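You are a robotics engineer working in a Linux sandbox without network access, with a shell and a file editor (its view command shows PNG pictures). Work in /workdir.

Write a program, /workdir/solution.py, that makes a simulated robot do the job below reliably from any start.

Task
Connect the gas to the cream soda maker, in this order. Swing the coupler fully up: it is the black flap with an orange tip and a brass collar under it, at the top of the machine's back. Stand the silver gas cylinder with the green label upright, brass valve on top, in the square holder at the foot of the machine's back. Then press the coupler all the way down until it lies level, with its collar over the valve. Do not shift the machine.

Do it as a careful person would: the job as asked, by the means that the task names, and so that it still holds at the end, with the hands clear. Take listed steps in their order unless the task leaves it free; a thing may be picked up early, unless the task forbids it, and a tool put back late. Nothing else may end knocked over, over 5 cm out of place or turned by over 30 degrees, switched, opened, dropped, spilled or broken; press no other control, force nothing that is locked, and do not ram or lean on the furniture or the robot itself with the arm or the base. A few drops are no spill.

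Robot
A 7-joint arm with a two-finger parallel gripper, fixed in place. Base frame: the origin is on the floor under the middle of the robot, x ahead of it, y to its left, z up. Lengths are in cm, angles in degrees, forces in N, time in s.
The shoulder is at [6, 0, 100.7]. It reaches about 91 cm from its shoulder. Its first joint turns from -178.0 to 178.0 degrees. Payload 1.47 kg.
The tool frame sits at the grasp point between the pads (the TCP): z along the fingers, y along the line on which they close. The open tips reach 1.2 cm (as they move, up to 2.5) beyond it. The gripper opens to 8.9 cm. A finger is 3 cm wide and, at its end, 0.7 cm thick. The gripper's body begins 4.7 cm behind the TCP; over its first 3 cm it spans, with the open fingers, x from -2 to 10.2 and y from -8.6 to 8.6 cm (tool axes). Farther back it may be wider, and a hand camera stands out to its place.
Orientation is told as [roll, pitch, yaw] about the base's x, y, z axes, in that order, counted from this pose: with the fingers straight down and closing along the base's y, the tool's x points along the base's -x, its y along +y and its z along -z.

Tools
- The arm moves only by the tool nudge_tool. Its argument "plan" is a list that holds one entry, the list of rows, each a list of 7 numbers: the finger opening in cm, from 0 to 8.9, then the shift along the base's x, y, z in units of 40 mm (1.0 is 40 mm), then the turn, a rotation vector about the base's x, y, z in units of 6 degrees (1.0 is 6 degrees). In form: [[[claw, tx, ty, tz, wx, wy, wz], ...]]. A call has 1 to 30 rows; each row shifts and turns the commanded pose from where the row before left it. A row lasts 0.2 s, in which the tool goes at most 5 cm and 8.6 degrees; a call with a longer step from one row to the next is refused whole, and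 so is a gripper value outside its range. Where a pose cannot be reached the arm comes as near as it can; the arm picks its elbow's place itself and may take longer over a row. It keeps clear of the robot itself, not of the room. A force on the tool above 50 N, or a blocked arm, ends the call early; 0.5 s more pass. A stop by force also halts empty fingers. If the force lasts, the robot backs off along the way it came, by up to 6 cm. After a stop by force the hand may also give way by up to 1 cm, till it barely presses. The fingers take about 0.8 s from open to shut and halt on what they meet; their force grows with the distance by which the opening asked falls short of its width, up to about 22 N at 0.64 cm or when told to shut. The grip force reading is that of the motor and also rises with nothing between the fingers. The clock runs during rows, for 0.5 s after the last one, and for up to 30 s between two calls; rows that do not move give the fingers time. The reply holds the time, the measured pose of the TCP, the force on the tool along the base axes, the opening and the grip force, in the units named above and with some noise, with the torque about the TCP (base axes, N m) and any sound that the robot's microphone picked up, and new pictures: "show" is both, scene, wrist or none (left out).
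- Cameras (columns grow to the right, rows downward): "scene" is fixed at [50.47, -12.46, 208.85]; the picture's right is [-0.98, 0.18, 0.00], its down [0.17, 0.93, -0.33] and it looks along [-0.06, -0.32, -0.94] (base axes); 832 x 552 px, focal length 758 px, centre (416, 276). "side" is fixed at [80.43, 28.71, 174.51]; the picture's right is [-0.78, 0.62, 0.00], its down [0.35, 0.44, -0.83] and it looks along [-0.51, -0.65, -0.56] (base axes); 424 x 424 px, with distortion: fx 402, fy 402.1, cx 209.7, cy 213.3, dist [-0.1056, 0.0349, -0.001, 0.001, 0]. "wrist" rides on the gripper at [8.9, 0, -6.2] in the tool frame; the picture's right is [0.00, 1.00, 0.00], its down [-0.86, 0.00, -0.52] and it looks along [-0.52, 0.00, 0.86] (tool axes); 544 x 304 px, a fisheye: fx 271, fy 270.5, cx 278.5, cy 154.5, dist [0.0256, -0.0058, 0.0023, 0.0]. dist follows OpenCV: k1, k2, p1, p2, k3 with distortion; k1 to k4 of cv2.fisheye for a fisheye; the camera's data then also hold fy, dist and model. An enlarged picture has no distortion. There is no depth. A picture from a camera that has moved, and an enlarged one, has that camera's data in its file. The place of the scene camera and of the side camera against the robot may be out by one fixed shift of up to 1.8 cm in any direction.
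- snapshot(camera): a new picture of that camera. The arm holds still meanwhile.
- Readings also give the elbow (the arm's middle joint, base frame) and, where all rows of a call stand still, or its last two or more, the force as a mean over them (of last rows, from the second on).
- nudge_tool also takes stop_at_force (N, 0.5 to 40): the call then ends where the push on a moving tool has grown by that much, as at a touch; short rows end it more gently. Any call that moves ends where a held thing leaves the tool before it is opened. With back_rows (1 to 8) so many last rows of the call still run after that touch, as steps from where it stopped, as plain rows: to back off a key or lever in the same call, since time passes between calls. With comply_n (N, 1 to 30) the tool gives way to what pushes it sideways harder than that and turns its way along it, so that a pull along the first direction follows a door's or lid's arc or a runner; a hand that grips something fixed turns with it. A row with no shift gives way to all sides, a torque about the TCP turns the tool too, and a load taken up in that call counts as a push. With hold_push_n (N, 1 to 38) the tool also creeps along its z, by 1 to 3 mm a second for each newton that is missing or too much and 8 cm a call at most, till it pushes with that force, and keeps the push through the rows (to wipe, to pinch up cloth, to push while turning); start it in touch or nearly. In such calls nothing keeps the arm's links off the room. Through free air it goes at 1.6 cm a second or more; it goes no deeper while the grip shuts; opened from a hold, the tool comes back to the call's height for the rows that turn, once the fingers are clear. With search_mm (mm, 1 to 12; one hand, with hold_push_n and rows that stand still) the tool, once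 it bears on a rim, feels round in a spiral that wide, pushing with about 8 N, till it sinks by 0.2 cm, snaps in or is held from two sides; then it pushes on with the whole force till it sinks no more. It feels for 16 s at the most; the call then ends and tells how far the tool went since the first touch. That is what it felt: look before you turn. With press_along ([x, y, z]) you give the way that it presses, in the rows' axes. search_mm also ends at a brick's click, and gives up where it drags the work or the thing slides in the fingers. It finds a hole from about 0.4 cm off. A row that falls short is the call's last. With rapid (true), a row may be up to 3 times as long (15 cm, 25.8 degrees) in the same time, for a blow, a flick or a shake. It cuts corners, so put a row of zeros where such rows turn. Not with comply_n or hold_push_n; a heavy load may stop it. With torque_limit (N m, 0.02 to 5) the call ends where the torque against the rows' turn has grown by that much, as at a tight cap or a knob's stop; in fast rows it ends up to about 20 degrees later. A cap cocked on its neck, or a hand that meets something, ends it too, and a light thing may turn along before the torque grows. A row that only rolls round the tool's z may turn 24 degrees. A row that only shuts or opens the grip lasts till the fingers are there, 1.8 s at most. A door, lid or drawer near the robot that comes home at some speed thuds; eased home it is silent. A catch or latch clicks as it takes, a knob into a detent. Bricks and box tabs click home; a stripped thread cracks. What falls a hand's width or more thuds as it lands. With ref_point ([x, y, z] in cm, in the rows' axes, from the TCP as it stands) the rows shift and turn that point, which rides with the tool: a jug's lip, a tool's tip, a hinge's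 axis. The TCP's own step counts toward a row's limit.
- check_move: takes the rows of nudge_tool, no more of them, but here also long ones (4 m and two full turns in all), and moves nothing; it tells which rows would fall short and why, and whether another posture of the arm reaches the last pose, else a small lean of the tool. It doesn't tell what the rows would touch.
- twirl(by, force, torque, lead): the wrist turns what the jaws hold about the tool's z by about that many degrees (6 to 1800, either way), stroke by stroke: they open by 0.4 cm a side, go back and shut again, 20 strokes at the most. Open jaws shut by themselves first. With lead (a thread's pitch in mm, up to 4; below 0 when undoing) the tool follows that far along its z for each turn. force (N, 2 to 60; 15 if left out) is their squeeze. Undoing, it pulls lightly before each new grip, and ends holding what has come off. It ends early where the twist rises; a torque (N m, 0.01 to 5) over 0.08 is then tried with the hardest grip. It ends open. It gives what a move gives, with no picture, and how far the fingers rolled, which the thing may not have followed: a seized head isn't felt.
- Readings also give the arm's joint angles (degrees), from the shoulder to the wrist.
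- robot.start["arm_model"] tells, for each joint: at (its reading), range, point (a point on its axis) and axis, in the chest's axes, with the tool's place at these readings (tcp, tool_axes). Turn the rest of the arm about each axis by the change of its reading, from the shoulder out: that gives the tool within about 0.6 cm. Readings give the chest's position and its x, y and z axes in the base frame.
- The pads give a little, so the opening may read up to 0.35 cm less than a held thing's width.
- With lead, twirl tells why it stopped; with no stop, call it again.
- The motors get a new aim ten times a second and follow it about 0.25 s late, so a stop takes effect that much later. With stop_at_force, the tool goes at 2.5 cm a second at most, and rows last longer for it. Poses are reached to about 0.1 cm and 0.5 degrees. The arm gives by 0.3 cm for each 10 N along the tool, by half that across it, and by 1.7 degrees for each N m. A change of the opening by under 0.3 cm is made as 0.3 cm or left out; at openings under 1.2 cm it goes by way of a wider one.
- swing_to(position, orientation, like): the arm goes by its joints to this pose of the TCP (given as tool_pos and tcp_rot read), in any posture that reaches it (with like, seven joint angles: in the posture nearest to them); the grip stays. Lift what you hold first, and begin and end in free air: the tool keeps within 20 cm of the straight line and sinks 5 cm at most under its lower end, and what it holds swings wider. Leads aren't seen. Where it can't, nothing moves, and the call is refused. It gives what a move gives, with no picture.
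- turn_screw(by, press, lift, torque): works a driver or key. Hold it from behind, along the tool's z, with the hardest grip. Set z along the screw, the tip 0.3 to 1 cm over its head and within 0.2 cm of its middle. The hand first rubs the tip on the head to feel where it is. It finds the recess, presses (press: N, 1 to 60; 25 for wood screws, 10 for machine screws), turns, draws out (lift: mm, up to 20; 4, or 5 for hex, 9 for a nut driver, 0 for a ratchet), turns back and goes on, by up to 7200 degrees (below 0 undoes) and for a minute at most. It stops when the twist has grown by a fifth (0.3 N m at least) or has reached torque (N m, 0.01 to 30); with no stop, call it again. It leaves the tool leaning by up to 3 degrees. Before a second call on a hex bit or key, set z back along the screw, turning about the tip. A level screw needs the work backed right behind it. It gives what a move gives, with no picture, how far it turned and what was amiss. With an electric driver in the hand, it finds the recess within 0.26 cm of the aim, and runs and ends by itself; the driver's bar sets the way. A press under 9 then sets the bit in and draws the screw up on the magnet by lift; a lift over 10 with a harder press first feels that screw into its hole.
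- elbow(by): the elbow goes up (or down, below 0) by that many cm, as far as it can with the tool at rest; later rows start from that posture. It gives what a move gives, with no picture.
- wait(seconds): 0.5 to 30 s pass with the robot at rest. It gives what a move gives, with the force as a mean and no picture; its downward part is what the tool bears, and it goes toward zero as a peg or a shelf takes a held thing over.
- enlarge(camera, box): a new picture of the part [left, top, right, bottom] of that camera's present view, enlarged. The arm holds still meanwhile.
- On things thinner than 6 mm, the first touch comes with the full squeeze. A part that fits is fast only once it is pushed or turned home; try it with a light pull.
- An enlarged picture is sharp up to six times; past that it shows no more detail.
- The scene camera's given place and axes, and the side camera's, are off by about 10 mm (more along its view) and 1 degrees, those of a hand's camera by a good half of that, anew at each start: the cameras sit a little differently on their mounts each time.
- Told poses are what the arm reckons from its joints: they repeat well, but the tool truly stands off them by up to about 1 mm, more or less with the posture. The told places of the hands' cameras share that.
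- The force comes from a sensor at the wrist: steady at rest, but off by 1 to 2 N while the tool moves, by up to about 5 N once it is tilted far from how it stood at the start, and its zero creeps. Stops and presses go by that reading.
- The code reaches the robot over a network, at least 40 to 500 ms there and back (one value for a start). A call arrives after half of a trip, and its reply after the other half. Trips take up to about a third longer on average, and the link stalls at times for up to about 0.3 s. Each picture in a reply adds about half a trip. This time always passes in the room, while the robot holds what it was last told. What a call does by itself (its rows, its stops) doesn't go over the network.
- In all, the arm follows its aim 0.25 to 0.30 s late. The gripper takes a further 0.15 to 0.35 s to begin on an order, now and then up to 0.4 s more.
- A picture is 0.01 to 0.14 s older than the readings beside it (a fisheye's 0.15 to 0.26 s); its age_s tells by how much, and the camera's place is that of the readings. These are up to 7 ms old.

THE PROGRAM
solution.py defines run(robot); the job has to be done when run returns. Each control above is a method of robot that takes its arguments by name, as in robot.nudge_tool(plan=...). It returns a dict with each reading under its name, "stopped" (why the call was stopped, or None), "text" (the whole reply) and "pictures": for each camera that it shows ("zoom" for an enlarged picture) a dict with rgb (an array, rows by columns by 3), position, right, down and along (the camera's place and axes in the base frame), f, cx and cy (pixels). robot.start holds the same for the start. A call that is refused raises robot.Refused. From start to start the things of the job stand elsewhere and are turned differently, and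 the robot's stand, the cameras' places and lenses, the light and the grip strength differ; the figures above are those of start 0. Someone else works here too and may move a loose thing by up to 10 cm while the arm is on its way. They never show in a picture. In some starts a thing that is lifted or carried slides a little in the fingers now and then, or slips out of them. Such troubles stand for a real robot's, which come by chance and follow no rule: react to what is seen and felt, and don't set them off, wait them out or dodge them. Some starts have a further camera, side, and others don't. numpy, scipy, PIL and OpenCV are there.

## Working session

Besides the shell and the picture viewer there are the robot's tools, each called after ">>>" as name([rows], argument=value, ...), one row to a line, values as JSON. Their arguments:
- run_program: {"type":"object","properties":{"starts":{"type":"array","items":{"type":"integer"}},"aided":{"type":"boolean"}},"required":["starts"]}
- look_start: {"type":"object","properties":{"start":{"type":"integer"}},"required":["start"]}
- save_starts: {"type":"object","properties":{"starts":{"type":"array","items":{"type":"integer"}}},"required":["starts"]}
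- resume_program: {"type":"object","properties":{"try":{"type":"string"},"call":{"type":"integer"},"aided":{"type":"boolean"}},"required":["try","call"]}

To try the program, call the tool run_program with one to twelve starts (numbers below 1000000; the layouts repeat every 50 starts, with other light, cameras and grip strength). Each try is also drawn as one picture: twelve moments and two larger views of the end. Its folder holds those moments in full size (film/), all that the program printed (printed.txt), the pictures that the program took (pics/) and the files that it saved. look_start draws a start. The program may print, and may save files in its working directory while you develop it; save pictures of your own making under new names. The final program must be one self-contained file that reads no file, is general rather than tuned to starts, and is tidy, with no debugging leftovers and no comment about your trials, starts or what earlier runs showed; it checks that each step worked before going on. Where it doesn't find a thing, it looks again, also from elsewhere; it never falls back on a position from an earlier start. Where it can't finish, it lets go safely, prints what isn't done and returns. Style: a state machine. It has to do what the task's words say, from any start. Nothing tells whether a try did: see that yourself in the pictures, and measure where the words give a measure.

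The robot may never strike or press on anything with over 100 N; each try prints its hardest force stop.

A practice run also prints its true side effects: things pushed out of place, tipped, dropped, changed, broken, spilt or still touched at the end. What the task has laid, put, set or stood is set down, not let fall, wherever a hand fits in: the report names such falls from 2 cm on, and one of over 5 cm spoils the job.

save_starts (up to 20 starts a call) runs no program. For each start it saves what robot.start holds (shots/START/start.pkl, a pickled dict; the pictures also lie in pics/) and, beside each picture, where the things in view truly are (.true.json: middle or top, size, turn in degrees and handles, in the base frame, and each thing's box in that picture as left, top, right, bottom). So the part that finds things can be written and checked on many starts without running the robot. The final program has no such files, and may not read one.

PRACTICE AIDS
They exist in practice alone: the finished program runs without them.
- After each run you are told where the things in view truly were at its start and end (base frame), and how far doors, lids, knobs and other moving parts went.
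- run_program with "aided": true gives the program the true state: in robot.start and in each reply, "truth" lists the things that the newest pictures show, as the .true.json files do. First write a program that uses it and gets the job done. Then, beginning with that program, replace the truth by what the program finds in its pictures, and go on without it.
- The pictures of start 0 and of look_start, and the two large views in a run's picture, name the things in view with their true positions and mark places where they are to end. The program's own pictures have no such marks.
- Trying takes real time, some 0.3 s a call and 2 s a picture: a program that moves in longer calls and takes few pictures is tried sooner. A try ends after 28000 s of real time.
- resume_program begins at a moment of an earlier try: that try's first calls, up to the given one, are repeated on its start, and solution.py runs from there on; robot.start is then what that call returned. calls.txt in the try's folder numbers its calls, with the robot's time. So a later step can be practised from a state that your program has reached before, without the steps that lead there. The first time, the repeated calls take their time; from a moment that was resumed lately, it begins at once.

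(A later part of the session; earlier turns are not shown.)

```bash
cd /workdir/dev; cat src/c_arm.py
```

```text
# ------------------------------------------------------------------------------------------------
# The arm: postures that follow a route, and the moves themselves
# ------------------------------------------------------------------------------------------------

class Setback(Exception):
    """A step did not go as planned."""


def link_centres(points):
    """The middles of balls that cover the upper arm and forearm, from points on the joints."""
    shoulder, elbow, wrist = points[:, 1], points[:, 3], points[:, 4]
    upper_arm = [shoulder + share * (elbow - shoulder) for share in (0.4, 0.7)]
    forearm = [elbow + share * (wrist - elbow) for share in np.linspace(0, 1, 6)]
    return np.stack(upper_arm + forearm, 1)


class Kinematics:
    """The arm's joints, from the robot's own description of them."""

    def __init__(self, start):
        model = start["arm_model"]
        chest = Pose(start["chest position"], np.array(start["chest axes"]).T)
        self.zero, self.limits = np.array(model["at"]), np.array(model["range"])
        self.points = chest.out(model["point"])
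        self.axes = unit(np.array(model["axis"]) @ chest.R.T)
        self.tool = chest @ Pose(model["tcp"], np.array(model["tool_axes"]).T)
        self.shoulder = self.points[1]

    def forward(self, joints):
        """The tool's places and axes, and a point on each joint, for rows of joint angles."""
        R, p, points = np.eye(3), np.zeros((len(joints), 3)), []
        for axis, point, angles in zip(self.axes, self.points, (joints - self.zero).T):
            points.append(apply(R, point) + p)
            R = R @ turn(axis, angles)
            p = points[-1] - apply(R, point)
        return apply(R, self.tool.p) + p, R @ self.tool.R, np.stack(points, 1)

    def poses(self, joints):
        return list(map(Pose, *self.forward(np.array(joints))[:2]))

    def postures(self, pose):
        """All postures that reach the pose, sampled along the angle of the last joint."""
        axis, point, shoulder = self.axes, self.points, self.shoulder
        moved = pose @ self.tool.inverse()
        last = np.arange(*self.limits[6], 2.0) - self.zero[6]
        unroll = turn(axis[6], -last)
        reach = moved.out(point[6] + unroll @ (point[4] - point[6])) - shoulder
        wrist_axes = moved.R @ unroll

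        bends = np.linspace(*self.limits[3], 200) - self.zero[3]
        spans = norm(point[3] + turn(axis[3], bends) @ (point[4] - point[3]) - shoulder)
        folded = slice(None, spans.argmax(), -1)
        bend = np.interp(norm(reach), spans[folded], bends[folded])
        within = (norm(reach) < spans.max() - 0.7) & (norm(reach) > spans[-1])
        elbow = turn(axis[3], bend)

        line = unit(reach)
        at_rest = unit(point[3] + elbow @ (point[4] - point[3]) - shoulder)
        normal = unit(np.cross(at_rest, line))
        aligned = turn(normal, angle_about(normal, at_rest, line))
        forearm, pitch_axis = aligned @ elbow @ axis[4], wrist_axes @ axis[5]
        spread = norm(np.cross(forearm, line)) * norm(np.cross(pitch_axis, line))
        cosine = -dot(forearm, line) * dot(pitch_axis, line) / np.maximum(spread, 1e-9)
        within &= np.abs(cosine) <= 1

        found = []
        for swivel_side, lean in itertools.product((-1, 1), repeat=2):
            swivel = swivel_side * np.degrees(np.arccos(np.clip(cosine, -1, 1)))
            upper = turn(line, angle_about(line, forearm, pitch_axis) + swivel) @ aligned
            wrist = np.swapaxes(upper @ elbow, 1, 2) @ wrist_axes
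            fifth = angle_about(axis[4], axis[5], wrist @ axis[5])
            sixth = angle_about(axis[5], axis[4] @ wrist, axis[4])
            first = angle_about(axis[0], axis[1], lean * np.cross(axis[0], upper @ axis[2]))
            rest = turn(axis[0], -first) @ upper
            second = angle_about(axis[1], axis[2], rest @ axis[2])
            third = angle_about(axis[2], axis[1] @ rest, axis[1])
            changes = np.column_stack([first, second, third, bend, fifth, sixth, last])
            found.append(wrap(changes + self.zero)[within])
        found = np.concatenate(found)
        return found[self.margin(found) > 3]

    def margin(self, joints):
        return np.minimum(joints - self.limits[:, 0], self.limits[:, 1] - joints).min(-1)


Options = namedtuple("Options", "joints cost")
NO_OPTIONS = Options(np.zeros((0, 7)), np.zeros(0))


def either(choices):
    return Options(*map(np.concatenate, zip(*choices)))


def chains(stages):
    """The cheapest chain of close postures from each option of the first stage, with its cost."""
    longest_step = 36.0
    joints, total = stages[-1]
    found = joints[:, None]
    for joints, cost in reversed(stages[:-1]):
        if len(found) == 0 or len(joints) == 0:
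            return np.zeros((0, len(stages), 7)), np.zeros(0)
        step = cdist(joints, found[:, 0])
        through = np.where(step < longest_step, step * (1 + step / 40), np.inf) + total
        total = cost + through.min(1)
        found = np.concatenate([joints[:, None], found[through.argmin(1)]], 1)
        found, total = found[np.isfinite(total)], total[np.isfinite(total)]
    return found, total


def onward(stages, surcharge=0.0):
    """Those options of the first stage from which all the later stages can be gone through."""
    found, total = chains(stages)
    return Options(found[:, 0], total + surcharge)


def connections(start, goals, reach, chance):
    """Ways from the start to the goals, the first ones first, by random trees that grow to meet."""

    def grow(tree, target):
        branch = tree[norm(np.array([branch[-1] for branch in tree]) - target).argmin()]
        tree.append([*branch, reach(branch[-1], target)])
        return tree[-1][-1]

    def shortened(way):
        if len(way) <= 2:
            return way
        skip = next(k for k in reversed(range(1, len(way)))
                    if k == 1 or reach(way[0], way[k]) is way[k])
        return [way[0], *shortened(way[skip:])]

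    forth, back = [[start]], []
    for round_ in range(1200):
        if round_ % 40 == 0 and round_ // 40 < len(goals):
            goal = goals[round_ // 40]
            back.append([goal])
            if reach(start, goal) is goal:
                yield [start, goal]
        first, second = (forth, back) if round_ % 2 else (back, forth)
        near = first[chance.integers(len(first))][-1]
        tip = grow(first, near + chance.normal(0, chance.uniform(8, 30), 7))
        if grow(second, tip) is tip:
            yield shortened(forth[-1] + back[-1][-2::-1])


class Planner:
    """Picks postures that keep clear of the room, of the robot itself and of the joints' limits.

    `hand` covers what moves with the tool; on free ways it stays `headroom` above the table.
    """

    LONGEST_SWING = 55.0

    def __init__(self, kinematics, obstacles, hand, headroom=22.0):
        self.kinematics, self.obstacles = kinematics, [MAST, *obstacles]
        self.hand, self.headroom = hand, headroom

    def gap(self, centres, radii, table_margin=0.0):
        """The least gap between each row of balls and the room."""
        gaps = [thing.distance(centres) for thing in self.obstacles]
        gaps.append(centres[..., 2] - TABLE_HEIGHT - table_margin)
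        return (np.min(gaps, 0) - radii).min(-1)

    def hand_gap(self, pose):
        return self.gap(pose.out(self.hand.centres), self.hand.radii)

    def arm_gaps(self, hand_centres, points):
        """The least gap between the arm and the room, or between the arm and the hand."""
        links = link_centres(points)
        trunk = np.concatenate([points[:, 1:2], points[:, 1:2] - 12 * Z, links[:, :3]], 1)
        to_hand = norm(hand_centres[..., None, :] - trunk[:, None]).min(-1) - self.hand.radii
        return np.minimum(self.gap(links, LINK_RADIUS, 2.5), to_hand.min(-1) - LINK_RADIUS)

    def options(self, pose):
        """Clear postures at a pose; the cost favours a high elbow and room everywhere."""
        hand_gap = self.hand_gap(pose)
        joints = self.kinematics.postures(pose) if hand_gap > 0.8 else ()
        if len(joints) == 0:
            return NO_OPTIONS
        points = self.kinematics.forward(joints)[2]
        gaps = np.minimum(self.arm_gaps(pose.out(self.hand.centres), points), hand_gap)
        elbow_rise = points[:, 3, 2] - points[:, 1, 2]
        shortfalls = (0.5 * (30 - elbow_rise), 3 * (5 - gaps), 50 - joints[:, 3],
                      25 - self.kinematics.margin(joints))
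        return Options(joints[gaps > 0], np.maximum(shortfalls, 0).sum(0)[gaps > 0])

    def among(self, poses):
        return either(map(self.options, poses))

    def along(self, corners):
        return [self.options(pose) for pose in subdivide(corners, 3.0, 8.0)]

    def room(self, joints):
        """For each posture: the tool's place; the hand's gap, the arm's gap, the hand's height."""
        places, axes, points = self.kinematics.forward(joints)
        hand = places[:, None] + self.hand.centres @ np.swapaxes(axes, 1, 2)
        height = (hand[..., 2] - self.hand.radii).min(1) - TABLE_HEIGHT
        gaps = self.gap(hand, self.hand.radii), self.arm_gaps(hand, points)
        return places, np.column_stack([*gaps, height])

    def corridor(self, ends, widening=0.0):
        """A rule that tells how far the joints may turn evenly from one posture toward another.

        It asks for as much room as there is at the ends, and for more with the distance from them.
        """
        end_places, end_room = self.room(ends)
        lines = np.linspace(end_places[0], end_places[1:], 15).reshape(-1, 3)
        least_margin = min(self.kinematics.margin(ends).min(), 3) - 0.1

        def reach(start, target):
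            joints = np.linspace(start, target, 3 + int(norm(target - start) / 4))
            places, room = self.room(joints)
            away = cdist(places, end_places)
            eased = end_room + widening * np.dstack([away, cdist(joints, ends) / 6, 0 * away])
            needed = np.minimum(eased.min(1), (6.5, 2.5, self.headroom)) - (0.7, 0.5, 2.0)
            clear = (room >= needed).all(1) & (cdist(places, lines).min(1) < 25)
            clear &= self.kinematics.margin(joints) >= least_margin
            return target if clear[1:].all() else joints[max(clear[1:].argmin() - 1, 0)]

        return reach

    def free_way(self, start, goals, chance, shunned):
        """Postures that lead from `start` to one of the cheaper goals, by no shunned posture."""
        picked = []
        for goal in goals.joints[np.argsort(goals.cost + 0.7 * norm(goals.joints - start))]:
            if len(picked) < 16 and all(norm(goal - other) > 35 for other in picked):
                picked.append(goal)
        if not picked:
            raise Setback("the place is out of the arm's reach")
        reach = self.corridor(np.array([start, *picked]), widening=0.15)
        for corners in connections(start, picked, reach, chance):
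            way = [joints for a, b in zip(corners, corners[1:]) for joints in
                   np.linspace(a, b, 2 + int(np.abs(b - a).max() / self.LONGEST_SWING))[1:]]
            if not shunned or cdist(way, shunned).min() > 15:
                return way
        raise Setback("there is no clear way for the arm")

    def stride(self, chain):
        """How far along the chain one even turn of the joints may go and keep the tool on it."""
        poses = self.kinematics.poses(chain)
        for last in range(len(chain) - 1, 1, -1):
            places, axes, _ = self.kinematics.forward(np.linspace(chain[0], chain[last], 12))
            line = subdivide(poses[:last + 1], 0.5, 1.5)
            off = np.hypot(cdist(places, [pose.p for pose in line]),
                           12 * cdist(axes.reshape(-1, 9), [pose.R.ravel() for pose in line]))
            if off.min(1).max() < 1.0:
                start, end = ends = np.array([chain[0], chain[last]])
                if self.corridor(ends)(start, end) is end:
                    return last
        return 1


class Arm:
    """Moves the tool and keeps the newest readings."""

    FINGERS_DOWN = np.diag([-1.0, 1.0, -1.0])

    def __init__(self, robot):
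        self.robot, self.kinematics = robot, Kinematics(robot.start)
        self.grip, self.chance = WIDE_OPEN, np.random.default_rng(0)
        self.read(robot.start)
        self.commanded = self.pose

    def read(self, reply):
        axes = Rotation.from_euler("xyz", reply["tcp_rot"], degrees=True).as_matrix()
        self.pose = Pose(reply["tool_pos"], axes @ self.FINGERS_DOWN)
        self.joints = np.array(reply["joint angles"])
        self.force, self.torque = np.array(reply["force"]), np.array(reply["torque"])
        self.opening, self.stopped = reply["width"], reply["stopped"]

    def is_at(self, pose):
        return norm(self.pose.p - pose.p) < 0.8 and norm(turn_between(self.pose.R, pose.R)) < 3

    def send(self, rows, **limits):
        rows = [[float(value) for value in (self.grip, *row)] for row in rows]
        self.read(self.robot.nudge_tool(plan=[rows], **limits))

    def set_fingers(self, opening):
        if opening != self.grip:
            self.grip = opening
            self.send([np.zeros(6)])

    def settle(self):
        self.read(self.robot.wait(seconds=0.5))

    def line(self, poses, speed, **limits):
        """Goes straight from pose to pose at a speed in cm/s; False if it did not get there."""
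        steps = subdivide([self.commanded, *poses], speed / 5, min(speed / 2, 7.0))
        rows = [[*(b.p - a.p) / 4, *turn_between(a.R, b.R) / 6] for a, b in zip(steps, steps[1:])]
        for first in range(0, len(rows), 30):
            self.send(rows[first:first + 30], **limits)
            self.commanded = steps[min(first + 30, len(rows))]
            if self.stopped or not self.is_at(self.commanded):
                self.commanded = self.pose
                return False
        return True

    def move(self, poses, speed, **limits):
        if not self.line(poses, speed, **limits):
            raise Setback(f"the hand was held up ({self.stopped or 'it fell short'})")

    def swing(self, joints):
        """Turns the joints evenly to a posture; False if the robot refuses to."""
        pose, = self.kinematics.poses([joints])
        xs, ys, zs = pose.R @ self.FINGERS_DOWN
        yaw, pitch = np.arctan2(ys[0], xs[0]), np.arctan2(-zs[0], np.hypot(xs[0], ys[0]))
        _, cosine, sine = np.cos(yaw) * ys - np.sin(yaw) * xs
        orientation = np.degrees([np.arctan2(-sine, cosine), pitch, yaw])
        try:
            self.read(self.robot.swing_to(position=pose.p.tolist(), like=joints.tolist(),
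                                          orientation=orientation.tolist()))
        except self.robot.Refused:
            return False
        if self.stopped or not self.is_at(pose):
            self.commanded = self.pose
            raise Setback(f"a swing ended early ({self.stopped or 'it fell short'})")
        self.commanded = pose
        return True

    def travel(self, planner, goals):
        """Swings by any clear way to one of the goals; it plans anew where the arm departs."""
        refused = []
        for _ in range(6):
            for joints in planner.free_way(self.joints, goals, self.chance, refused):
                if not self.swing(joints):
                    refused.append(joints)
                if np.abs(self.joints - joints).max() > 10:
                    break
            else:
                if self.is_at(*self.kinematics.poses([joints])):
                    return
        raise Setback("the arm does not take the planned way")

    def follow(self, planner, stages):
        """Swings through the stages, keeping the tool close to the line through them."""
        found, _ = chains([Options(self.joints[None], 0.0), *stages])
        if len(found) == 0:
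            raise Setback("the arm cannot go on from this posture")
        ahead = found[0, 1:]
        while len(ahead):
            count = planner.stride([self.joints, *ahead])
            if not self.swing(ahead[count - 1]):
                self.move(self.kinematics.poses(ahead[:count]), 6)
            ahead = ahead[count:]
```

```bash
cd /workdir/dev; cat src/d_vision.py
```

```text
# ------------------------------------------------------------------------------------------------
# Pictures, and fitting outlines to them
# ------------------------------------------------------------------------------------------------

class Picture:
    """A pinhole picture, the axes of what carries its camera, and the robot's parts that block it."""

    def __init__(self, camera, data, carrier, blockers):
        self.camera, self.carrier, self.blockers = camera, carrier, blockers
        axes = np.column_stack([data["right"], data["down"], data["along"]])
        self.told = Pose(data["position"], Rotation.from_matrix(axes).as_matrix())
        self.focal, self.centre = data["f"], np.array([data["cx"], data["cy"]])
        rgb = data["rgb"].astype(np.float32) + 10
        self.size = np.array(rgb.shape[1::-1])
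        self.levels = cv2.GaussianBlur(np.sqrt(rgb), (0, 0), 0.7)
        red, green, blue = cv2.split(2 * np.log(self.levels))
        tints = np.dstack([red - green, green - blue, green])
        self.tints = tints - np.median(tints, (0, 1))

    def grain(self, blur):
        """How strongly, and which way, edges run near each pixel (as a doubled angle)."""
        gx, gy = (cv2.Sobel(self.levels, -1, *order, scale=1 / 8) for order in ((1, 0), (0, 1)))
        field = np.dstack([dot(gx, gx) - dot(gy, gy), 2 * dot(gx, gy)])
        field /= (norm(field) + 0.08)[..., None]
        return cv2.GaussianBlur(field, (0, 0), blur) * blur


class View:
    """A picture seen from its camera's true place: the told one, corrected by the mount's error."""

    FAINTEST_EDGE = 0.25

    def __init__(self, picture, mount):
        self.picture = picture
        self.eye = picture.told.p + picture.carrier @ mount[:3]
        self.pose = Pose(self.eye, turn(picture.carrier @ mount[3:]) @ picture.told.R)

    def project(self, points):
        local = self.pose.into(points)
        return local[..., :2] / np.maximum(local[..., 2:], 0.1) * self.picture.focal + self.picture.centre

    def cast(self, mask, height, spacing):
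        """Points at a height, about `spacing` apart, that are seen in the masked pixels."""
        pixels = np.argwhere(mask)[:, ::-1] - self.picture.centre
        rays = np.insert(pixels / self.picture.focal, 2, 1, axis=1) @ self.pose.R.T
        depth = (height - self.eye[2]) / np.minimum(rays[:, 2], -1e-6)
        points = (self.eye + rays * depth[:, None])[(depth > 0) & (depth < 200)]
        cells = np.unique(np.round(points / spacing), axis=0) * spacing
        return cells * [1, 1, 0] + height * Z

    def sees(self, points, screens):
        pixels = self.project(points)
        inside = ((pixels > 4) & (pixels < self.picture.size - 5)).all(-1)
        hidden = [screen.hides(self.eye, points) for screen in (self.picture.blockers, *screens)]
        return inside & ~np.any(hidden, 0)

    def sample(self, image, points):
        pixels = np.clip(np.round(self.project(points)), 0, self.picture.size - 1).astype(int)
        return image[pixels[..., 1], pixels[..., 0]]

    def scale(self, points):
        """Pixels to the cm among these points."""
        return self.picture.focal / max(np.median(self.pose.into(points)[..., 2]), 2.0)

    def normals(self, edges):
        pixels = self.project(edges.points)
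        normals = unit(self.project(edges.points + 0.02 * edges.along) - pixels)[..., ::-1] * [1, -1]
        outward = dot(self.project(edges.points + 0.02 * edges.across) - pixels, normals)
        return normals * np.where(outward < 0, -1, 1)[..., None]

    def agreement(self, edges, shown, blur, shifts=np.zeros(3)):
        """How well the outline lies along edges of the picture, give or take `blur` cm."""
        field = self.picture.grain(np.clip(blur * self.scale(edges.points), 1.0, 12.0))
        nx, ny = np.moveaxis(self.normals(edges), -1, 0)
        found = self.sample(field, edges.points + shifts[..., None, :])
        along = found[..., 0] * (nx * nx - ny * ny) + found[..., 1] * 2 * nx * ny
        return np.sum(np.minimum(along, 1.0) * shown, -1) / (np.sum(shown, -1) + 8)

    def match(self, edges, screens, reach, span=0.0):
        """Finds an edge within `reach` cm across each sample of the outline that shows.

        With a span, the whole outline is first slid that far to where it agrees best.
        """
        index = np.flatnonzero(edges.shown & self.sees(edges.points, screens))
        if len(index) == 0:
            return Match(index, np.zeros((0, 2)), np.zeros((0, 2)), 1.0, 0)
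        edges = edges.picked(index)
        if span:
            shifts = grid(*[np.linspace(-span, span, 13)] * 3)
            scores = self.agreement(edges, edges.shown, span / 12, shifts)
            edges = edges.placed(Pose(shifts[scores.argmax()]))
        reach = np.clip(reach * self.scale(edges.points), 2.5, 40.0)
        pixels, normals = self.project(edges.points), self.normals(edges)
        offsets = np.arange(-reach, reach + 0.1, 0.25)
        across = pixels[:, None] + offsets[:, None] * normals[:, None]
        along = normals[:, None, ::-1] * [1, -1]
        profile = np.mean([cv2.remap(self.picture.levels, (across + step * along).astype(np.float32), None,
                                     cv2.INTER_CUBIC, borderMode=cv2.BORDER_REPLICATE)
                           for step in (-3, -1.5, 0, 1.5, 3)], 0)
        slope, offsets = profile[:, 4:] - profile[:, :-4], offsets[2:-2]
        strength = norm(slope) * (slope.sum(-1) * edges.sign[:, None] >= 0)
        best = (strength * np.exp(-0.5 * (offsets / reach) ** 2)).argmax(1)
        found = strength[np.arange(len(best)), best] > self.FAINTEST_EDGE
        found &= (best > 0) & (best < len(offsets) - 1)
        pixels = pixels + offsets[best, None] * normals
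        return Match(index[found], pixels[found], normals[found], reach, len(index))


Match = namedtuple("Match", "index pixels normals reach shown")
Fit = namedtuple("Fit", "state shares")

# How far from an outline its edges are sought, in each round of a fit.
COARSE = (1.5, 1.2, 1.0, 0.8, 0.6, 0.4, 0.3, 0.3)
FINE = (0.8, 0.6, 0.4, 0.3, 0.2, 0.15, 0.15)


def fit(scene, guess, spread, reaches, span=0.0):
    """Adjusts a state until the outlines that go with it lie on edges of the pictures.

    scene(state) lists (view, outline, things that may hide it), and `spread` is how far the guess
    may be off. Gives the state, and the share of each outline that met an edge.
    """
    state = guess = np.array(guess, float)
    prior = np.diag(np.asarray(spread, float) ** -2)
    for round_, reach in enumerate(reaches):
        matches = [view.match(edges, screens, reach, span * (round_ == 0))
                   for view, edges, screens in scene(state)]

        def misfits(trial):
            return np.concatenate([dot(view.project(edges.points[m.index]) - m.pixels, m.normals)
                                   for (view, edges, _), m in zip(scene(trial), matches)])

        width = np.concatenate([np.full(len(m.index), m.reach) for m in matches])
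        misfit, left = misfits(state), 0 * width
        slopes = np.column_stack([(misfits(state + step) - misfit) / 1e-3
                                  for step in 1e-3 * np.eye(len(state))])
        for _ in range(10):
            weighted = slopes.T / (1 + (4 * left / width) ** 2) / (width / 2) ** 2
            stiffness = weighted @ slopes + prior
            change = -np.linalg.solve(stiffness, weighted @ misfit + prior @ (state - guess))
            left = misfit + slopes @ change
        state = state + change
    met = np.split(np.abs(left) < 0.4 * width, np.cumsum([len(m.index) for m in matches])[:-1])
    shares = np.array([np.sum(hits) / (m.shown + 5) for hits, m in zip(met, matches)])
    return Fit(state, shares)


def spot_machine(view):
    """The placings at which a view from above best shows an orange tip, dark flap and pale head."""
    tints = view.picture.tints
    tip_top = np.array([0, 3.5, 35.8])
    tips = view.cast(tints[..., 0] > 0.15, TABLE_HEIGHT + tip_top[2], 0.6)
    if len(tips) == 0:
        return []
    patches = (grid((-1.5, 0, 1.5), (2.7, 3.5, 4.3), [35.8]),
               grid((-1.5, 1.5), np.linspace(-6.5, 1.6, 6), [36.1]),
               grid((-4, -2.8, 2.8, 4), (-15.5, -11, -6), [34.9]))
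    yaws, scores = np.arange(-180, 180, 3), []
    for yaw in yaws:
        tip, flap, head = (view.sample(tints, tips[:, None] + (patch - tip_top) @ turn(Z, yaw).T).mean(1)
                           for patch in patches)
        marks = (tip[:, 0] - head[:, 0], head[:, 2] - flap[:, 2], 0.1 - head[:, 1], 0.1 - flap[:, 1])
        scores.append(np.prod(np.maximum(marks, 0), 0))
    scores, found = np.array(scores), []
    while len(found) < 12 and scores.max() > 0:
        row, column = np.unravel_index(scores.argmax(), scores.shape)
        yaw, tip = yaws[row], tips[column]
        found.append(Machine([*tip - turn(Z, yaw) @ tip_top, yaw, COUPLER_SHUT]))
        scores[np.ix_(np.abs(wrap(yaws - yaw)) < 30, norm(tips - tip) < 6)] = 0
    return found


def brass_on_grey(view, feet, axes):
    """For each placing of the cylinder, how clearly a yellow valve on a grey cone shows."""
    feet, axes = feet[:, None], axes[:, None]
    toward = unit(view.eye - feet - VALVE_MIDDLE * axes)
    side = unit(np.cross(axes, toward))
    near = np.cross(side, axes)
    spots = grid((-0.55, 0.55), (-0.55, 0.55))
    valve = feet + VALVE_MIDDLE * axes + spots[:, :1] * side + spots[:, 1:] * np.cross(side, toward)
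    arc = np.linspace(-1.2, 1.2, 5)[:, None]
    cone = feet + 25.0 * axes + 2.25 * (near * np.cos(arc) + side * np.sin(arc))
    (valve_red, valve_yellow, _), (cone_red, cone_yellow, _) = (
        view.sample(view.picture.tints, points).mean(1).T for points in (valve, cone))
    marks = ((valve_yellow - cone_yellow) / 0.7, (valve_yellow + 0.1) / 0.4, (0.25 - cone_yellow) / 0.35,
             (0.45 - np.abs(valve_red)) / 0.25, (0.5 - np.abs(cone_red)) / 0.25)
    return np.prod(np.clip(marks, 0, 1), 0)


def spot_cylinder(views, machine, lying):
    """The likeliest placings of the cylinder, standing or lying on the table."""
    spacing, headings = (0.8, np.arange(0, 360, 6)) if lying else (0.4, None)
    directions = turn(Z, headings) @ X if lying else Z[None]
    height = machine.frame.p[2] + (RADIUS if lying else VALVE_MIDDLE)
    valves = np.vstack([view.cast(view.picture.tints[..., 1] > 0.3, height, spacing) for view in views])
    valves = valves[(norm(valves - machine.frame.p) < 85) & (machine.distance(valves) > 0.5)]
    if len(valves) == 0:
        return []
    axes = np.tile(directions, (len(valves), 1))
    feet = np.repeat(valves, len(directions), 0) - VALVE_MIDDLE * axes
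    colour = sum(brass_on_grey(view, feet, axes) * view.sees(feet + VALVE_MIDDLE * axes, [machine])
                 for view in views)
    best = np.argsort(-colour)[:3000]
    feet, axes, scores = feet[best], axes[best], colour[best]
    for view in views:
        edges = CYLINDER.outline(view.eye, feet, axes)
        scores += 2 * view.agreement(edges, edges.shown & view.sees(edges.points, []), 0.25)
    found = []
    while len(found) < 3 and scores.max() > 0.3:
        found.append(Cylinder(feet[scores.argmax()], axes[scores.argmax()]))
        scores[norm(feet - found[-1].foot) < 3] = 0
    return found


def shift(direction):
    return np.r_[direction, 0, 0, 0]


def spin(axis):
    return np.r_[0, 0, 0, axis]


def displaced(cylinder, pivot, move):
    """The cylinder after a move: a shift, and a turn about the pivot, as six numbers."""
    return cylinder.placed(Pose(pivot + move[:3], turn(move[3:])) @ Pose(-pivot))


def find_machine(view):
    """The machine with its coupler down, to within the camera's own error, or None."""

    def scene(state):
        machine = Machine([*state[:4], COUPLER_SHUT])
        return [(View(view.picture, spin(state[4:])), machine.outline(view.eye), [machine])]

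    for guess in spot_machine(view):
        result = fit(scene, [*guess.state[:4], 0, 0, 0], [3, 3, 1, 8, 1, 1, 1], COARSE)
        if result.shares[0] > 0.6:
            return Machine([*result.state[:2], TABLE_HEIGHT, result.state[3], COUPLER_SHUT])
    return None


def track_body(views, machine, others):
    """The machine where it stands now, or None if it does not show."""

    def placed(state):
        return Machine([*state[:2], machine.state[2], state[2], machine.angle])

    def scene(state):
        trial = placed(state)
        return [(view, trial.body_outline(view.eye), [trial, *others]) for view in views]

    known = machine.state[[0, 1, 3]]
    for spread, reaches, span in (((0.5, 0.5, 1), FINE, 0.0), ((5, 5, 8), COARSE + FINE, 10.0)):
        result = fit(scene, known, spread, reaches, span)
        if result.shares.max() > 0.6:
            moved = (np.abs(result.state - known) > (0.4, 0.4, 1.5)).any()
            return placed(result.state) if moved else machine
    return None


def track_coupler(views, machine, others):
    """The machine with its coupler's present angle, or None if the coupler does not show."""

    def scene(state):
        trial = machine.with_angle(state[0])
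        return [(view, trial.coupler_outline(view.eye), [trial, *others]) for view in views]

    angles, scores = np.arange(COUPLER_SHUT, COUPLER_OPEN + 1, 2.0), 0.0
    for view, trials in zip(views, zip(*(scene([angle]) for angle in angles))):
        shown = [edges.shown & view.sees(edges.points, screens) for _, edges, screens in trials]
        edges = Edges.stack([edges for _, edges, _ in trials])
        scores = scores + view.agreement(edges, np.array(shown), 0.15)
    result = fit(scene, [angles[scores.argmax()]], [5], FINE[2:])
    return machine.with_angle(result.state[0]) if result.shares.max() > 0.45 else None


def evidence(view, cylinder, share, screens):
    """How well one view bears out the cylinder, from 0 to 1; None if it shows too little of it."""
    edges = cylinder.outline(view.eye)
    shown = edges.shown & view.sees(edges.points, screens)
    if shown.sum() < 20:
        return None
    marks, colour = [share, view.agreement(edges, shown, 0.15)], 1.0
    if view.sees(np.array([cylinder.at(NECK), cylinder.at(LENGTH)]), screens).all():
        top = dot(edges.points - cylinder.foot, cylinder.axis) > SHOULDER - 0.5
        marks.append(view.agreement(edges, shown & top, 0.15))
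        colour = brass_on_grey(view, cylinder.foot[None], cylinder.axis[None])[0]
    return np.mean(marks) * min(colour + 0.4, 1.0)


def confirm_cylinder(views, machine, guess, span=0.0, needed=0.4):
    """The cylinder near a guess, resting as the guess does; None if it does not show there."""
    freedoms = np.array([shift(2 * X), shift(2 * Y), spin(8 * Z * guess.lies)])

    def placed(state):
        return displaced(guess, guess.at(20), state @ freedoms)

    def scene(state):
        return [(view, placed(state).outline(view.eye), [machine]) for view in views]

    result = fit(scene, np.zeros(3), np.ones(3), FINE, span)
    found = placed(result.state)
    scores = [evidence(view, found, share, [machine]) for view, share in zip(views, result.shares)]
    scores = [score for score in scores if score is not None]
    return found if scores and (max(scores) + np.mean(scores)) / 2 > needed else None


def find_cylinder(views, machine):
    """The cylinder, standing or lying anywhere near the machine, or None."""
    for lying in (False, True):
        for guess in spot_cylinder(views, machine, lying):
            found = confirm_cylinder(views, machine, guess)
            if found:
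                return found
    return None


def measure_slide(view, tool, hold):
    """How far the held cylinder has slid down and tipped away from a hold, or None."""
    freedoms = np.array([shift(-hold.axis), spin(Y), shift(np.cross(hold.axis, Y)), shift(Y)])

    def placed(state):
        return displaced(hold, np.zeros(3), state @ freedoms).placed(tool)

    def scene(state):
        return [(view, placed(state).outline(view.eye), [])]

    states = grid(np.arange(-1.5, 7, 0.2), np.arange(-12, 8, 1.0), [0], [0])
    trials = [placed(state) for state in states]
    edges = CYLINDER.outline(view.eye, np.array([trial.foot for trial in trials]),
                             np.array([trial.axis for trial in trials]))
    scores = view.agreement(edges, edges.shown & view.sees(edges.points, []), 0.3)
    result = fit(scene, states[scores.argmax()], [1, 2, 0.15, 0.15], FINE[:4])
    return tuple(result.state[:2]) if result.shares[0] > 0.45 else None


class Eyes:
    """Takes pictures, and knows by how much each camera sits off its told place."""

    HAND_BOX = [110, 0, 450, 304]

    def __init__(self, robot, arm):
        self.robot, self.arm = robot, arm
        self.boxes = {camera: [0, 0, *picture["rgb"].shape[1::-1]]
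                      for camera, picture in robot.start["pictures"].items()}
        self.boxes["wrist"] = self.HAND_BOX
        self.fixed = [camera for camera in self.boxes if camera != "wrist"]
        self.mounts = {camera: np.zeros(6) for camera in self.boxes}

    def take(self, camera):
        arm = self.arm
        data = self.robot.enlarge(camera=camera, box=self.boxes[camera])["pictures"]["zoom"]
        blockers = fingers(arm.opening).placed(arm.pose) + MAST
        if camera == "wrist":
            return Picture(camera, data, arm.pose.R, blockers)
        links = link_centres(arm.kinematics.forward(arm.joints[None])[2])[0]
        blockers += HAND.placed(arm.pose) + Balls(np.insert(links, 3, LINK_RADIUS, axis=1))
        return Picture(camera, data, np.eye(3), blockers)

    def look(self, *cameras):
        return [View(self.take(camera), self.mounts[camera]) for camera in cameras or self.boxes]

    def calibrate(self, pictures, guess, others):
        """Fits the machine and every camera's mount together, and gives the machine."""
        cameras = list(self.boxes)

        def mounts(state):
            return dict(zip(cameras, state[5:].reshape(-1, 6)))

        def scene(state):
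            machine = Machine(state[:5])
            views = [View(picture, mounts(state)[picture.camera]) for picture in pictures]
            return [(view, machine.outline(view.eye), [machine, *others]) for view in views]

        spread = [3, 3, 0.5, 2, 1]
        for camera in cameras:
            spread += [0.7] * 6 if camera == "wrist" else [1.5] * 3 + [1.0] * 3
        result = fit(scene, np.r_[guess.state, np.zeros(6 * len(cameras))], spread, FINE, span=4.0)
        close = np.array([picture.camera == "wrist" for picture in pictures])
        if np.sum(result.shares[close] > 0.55) < 3:
            raise Setback("the hand camera's pictures do not agree on the machine")
        self.mounts = mounts(result.state)
        return Machine(result.state[:5])
```

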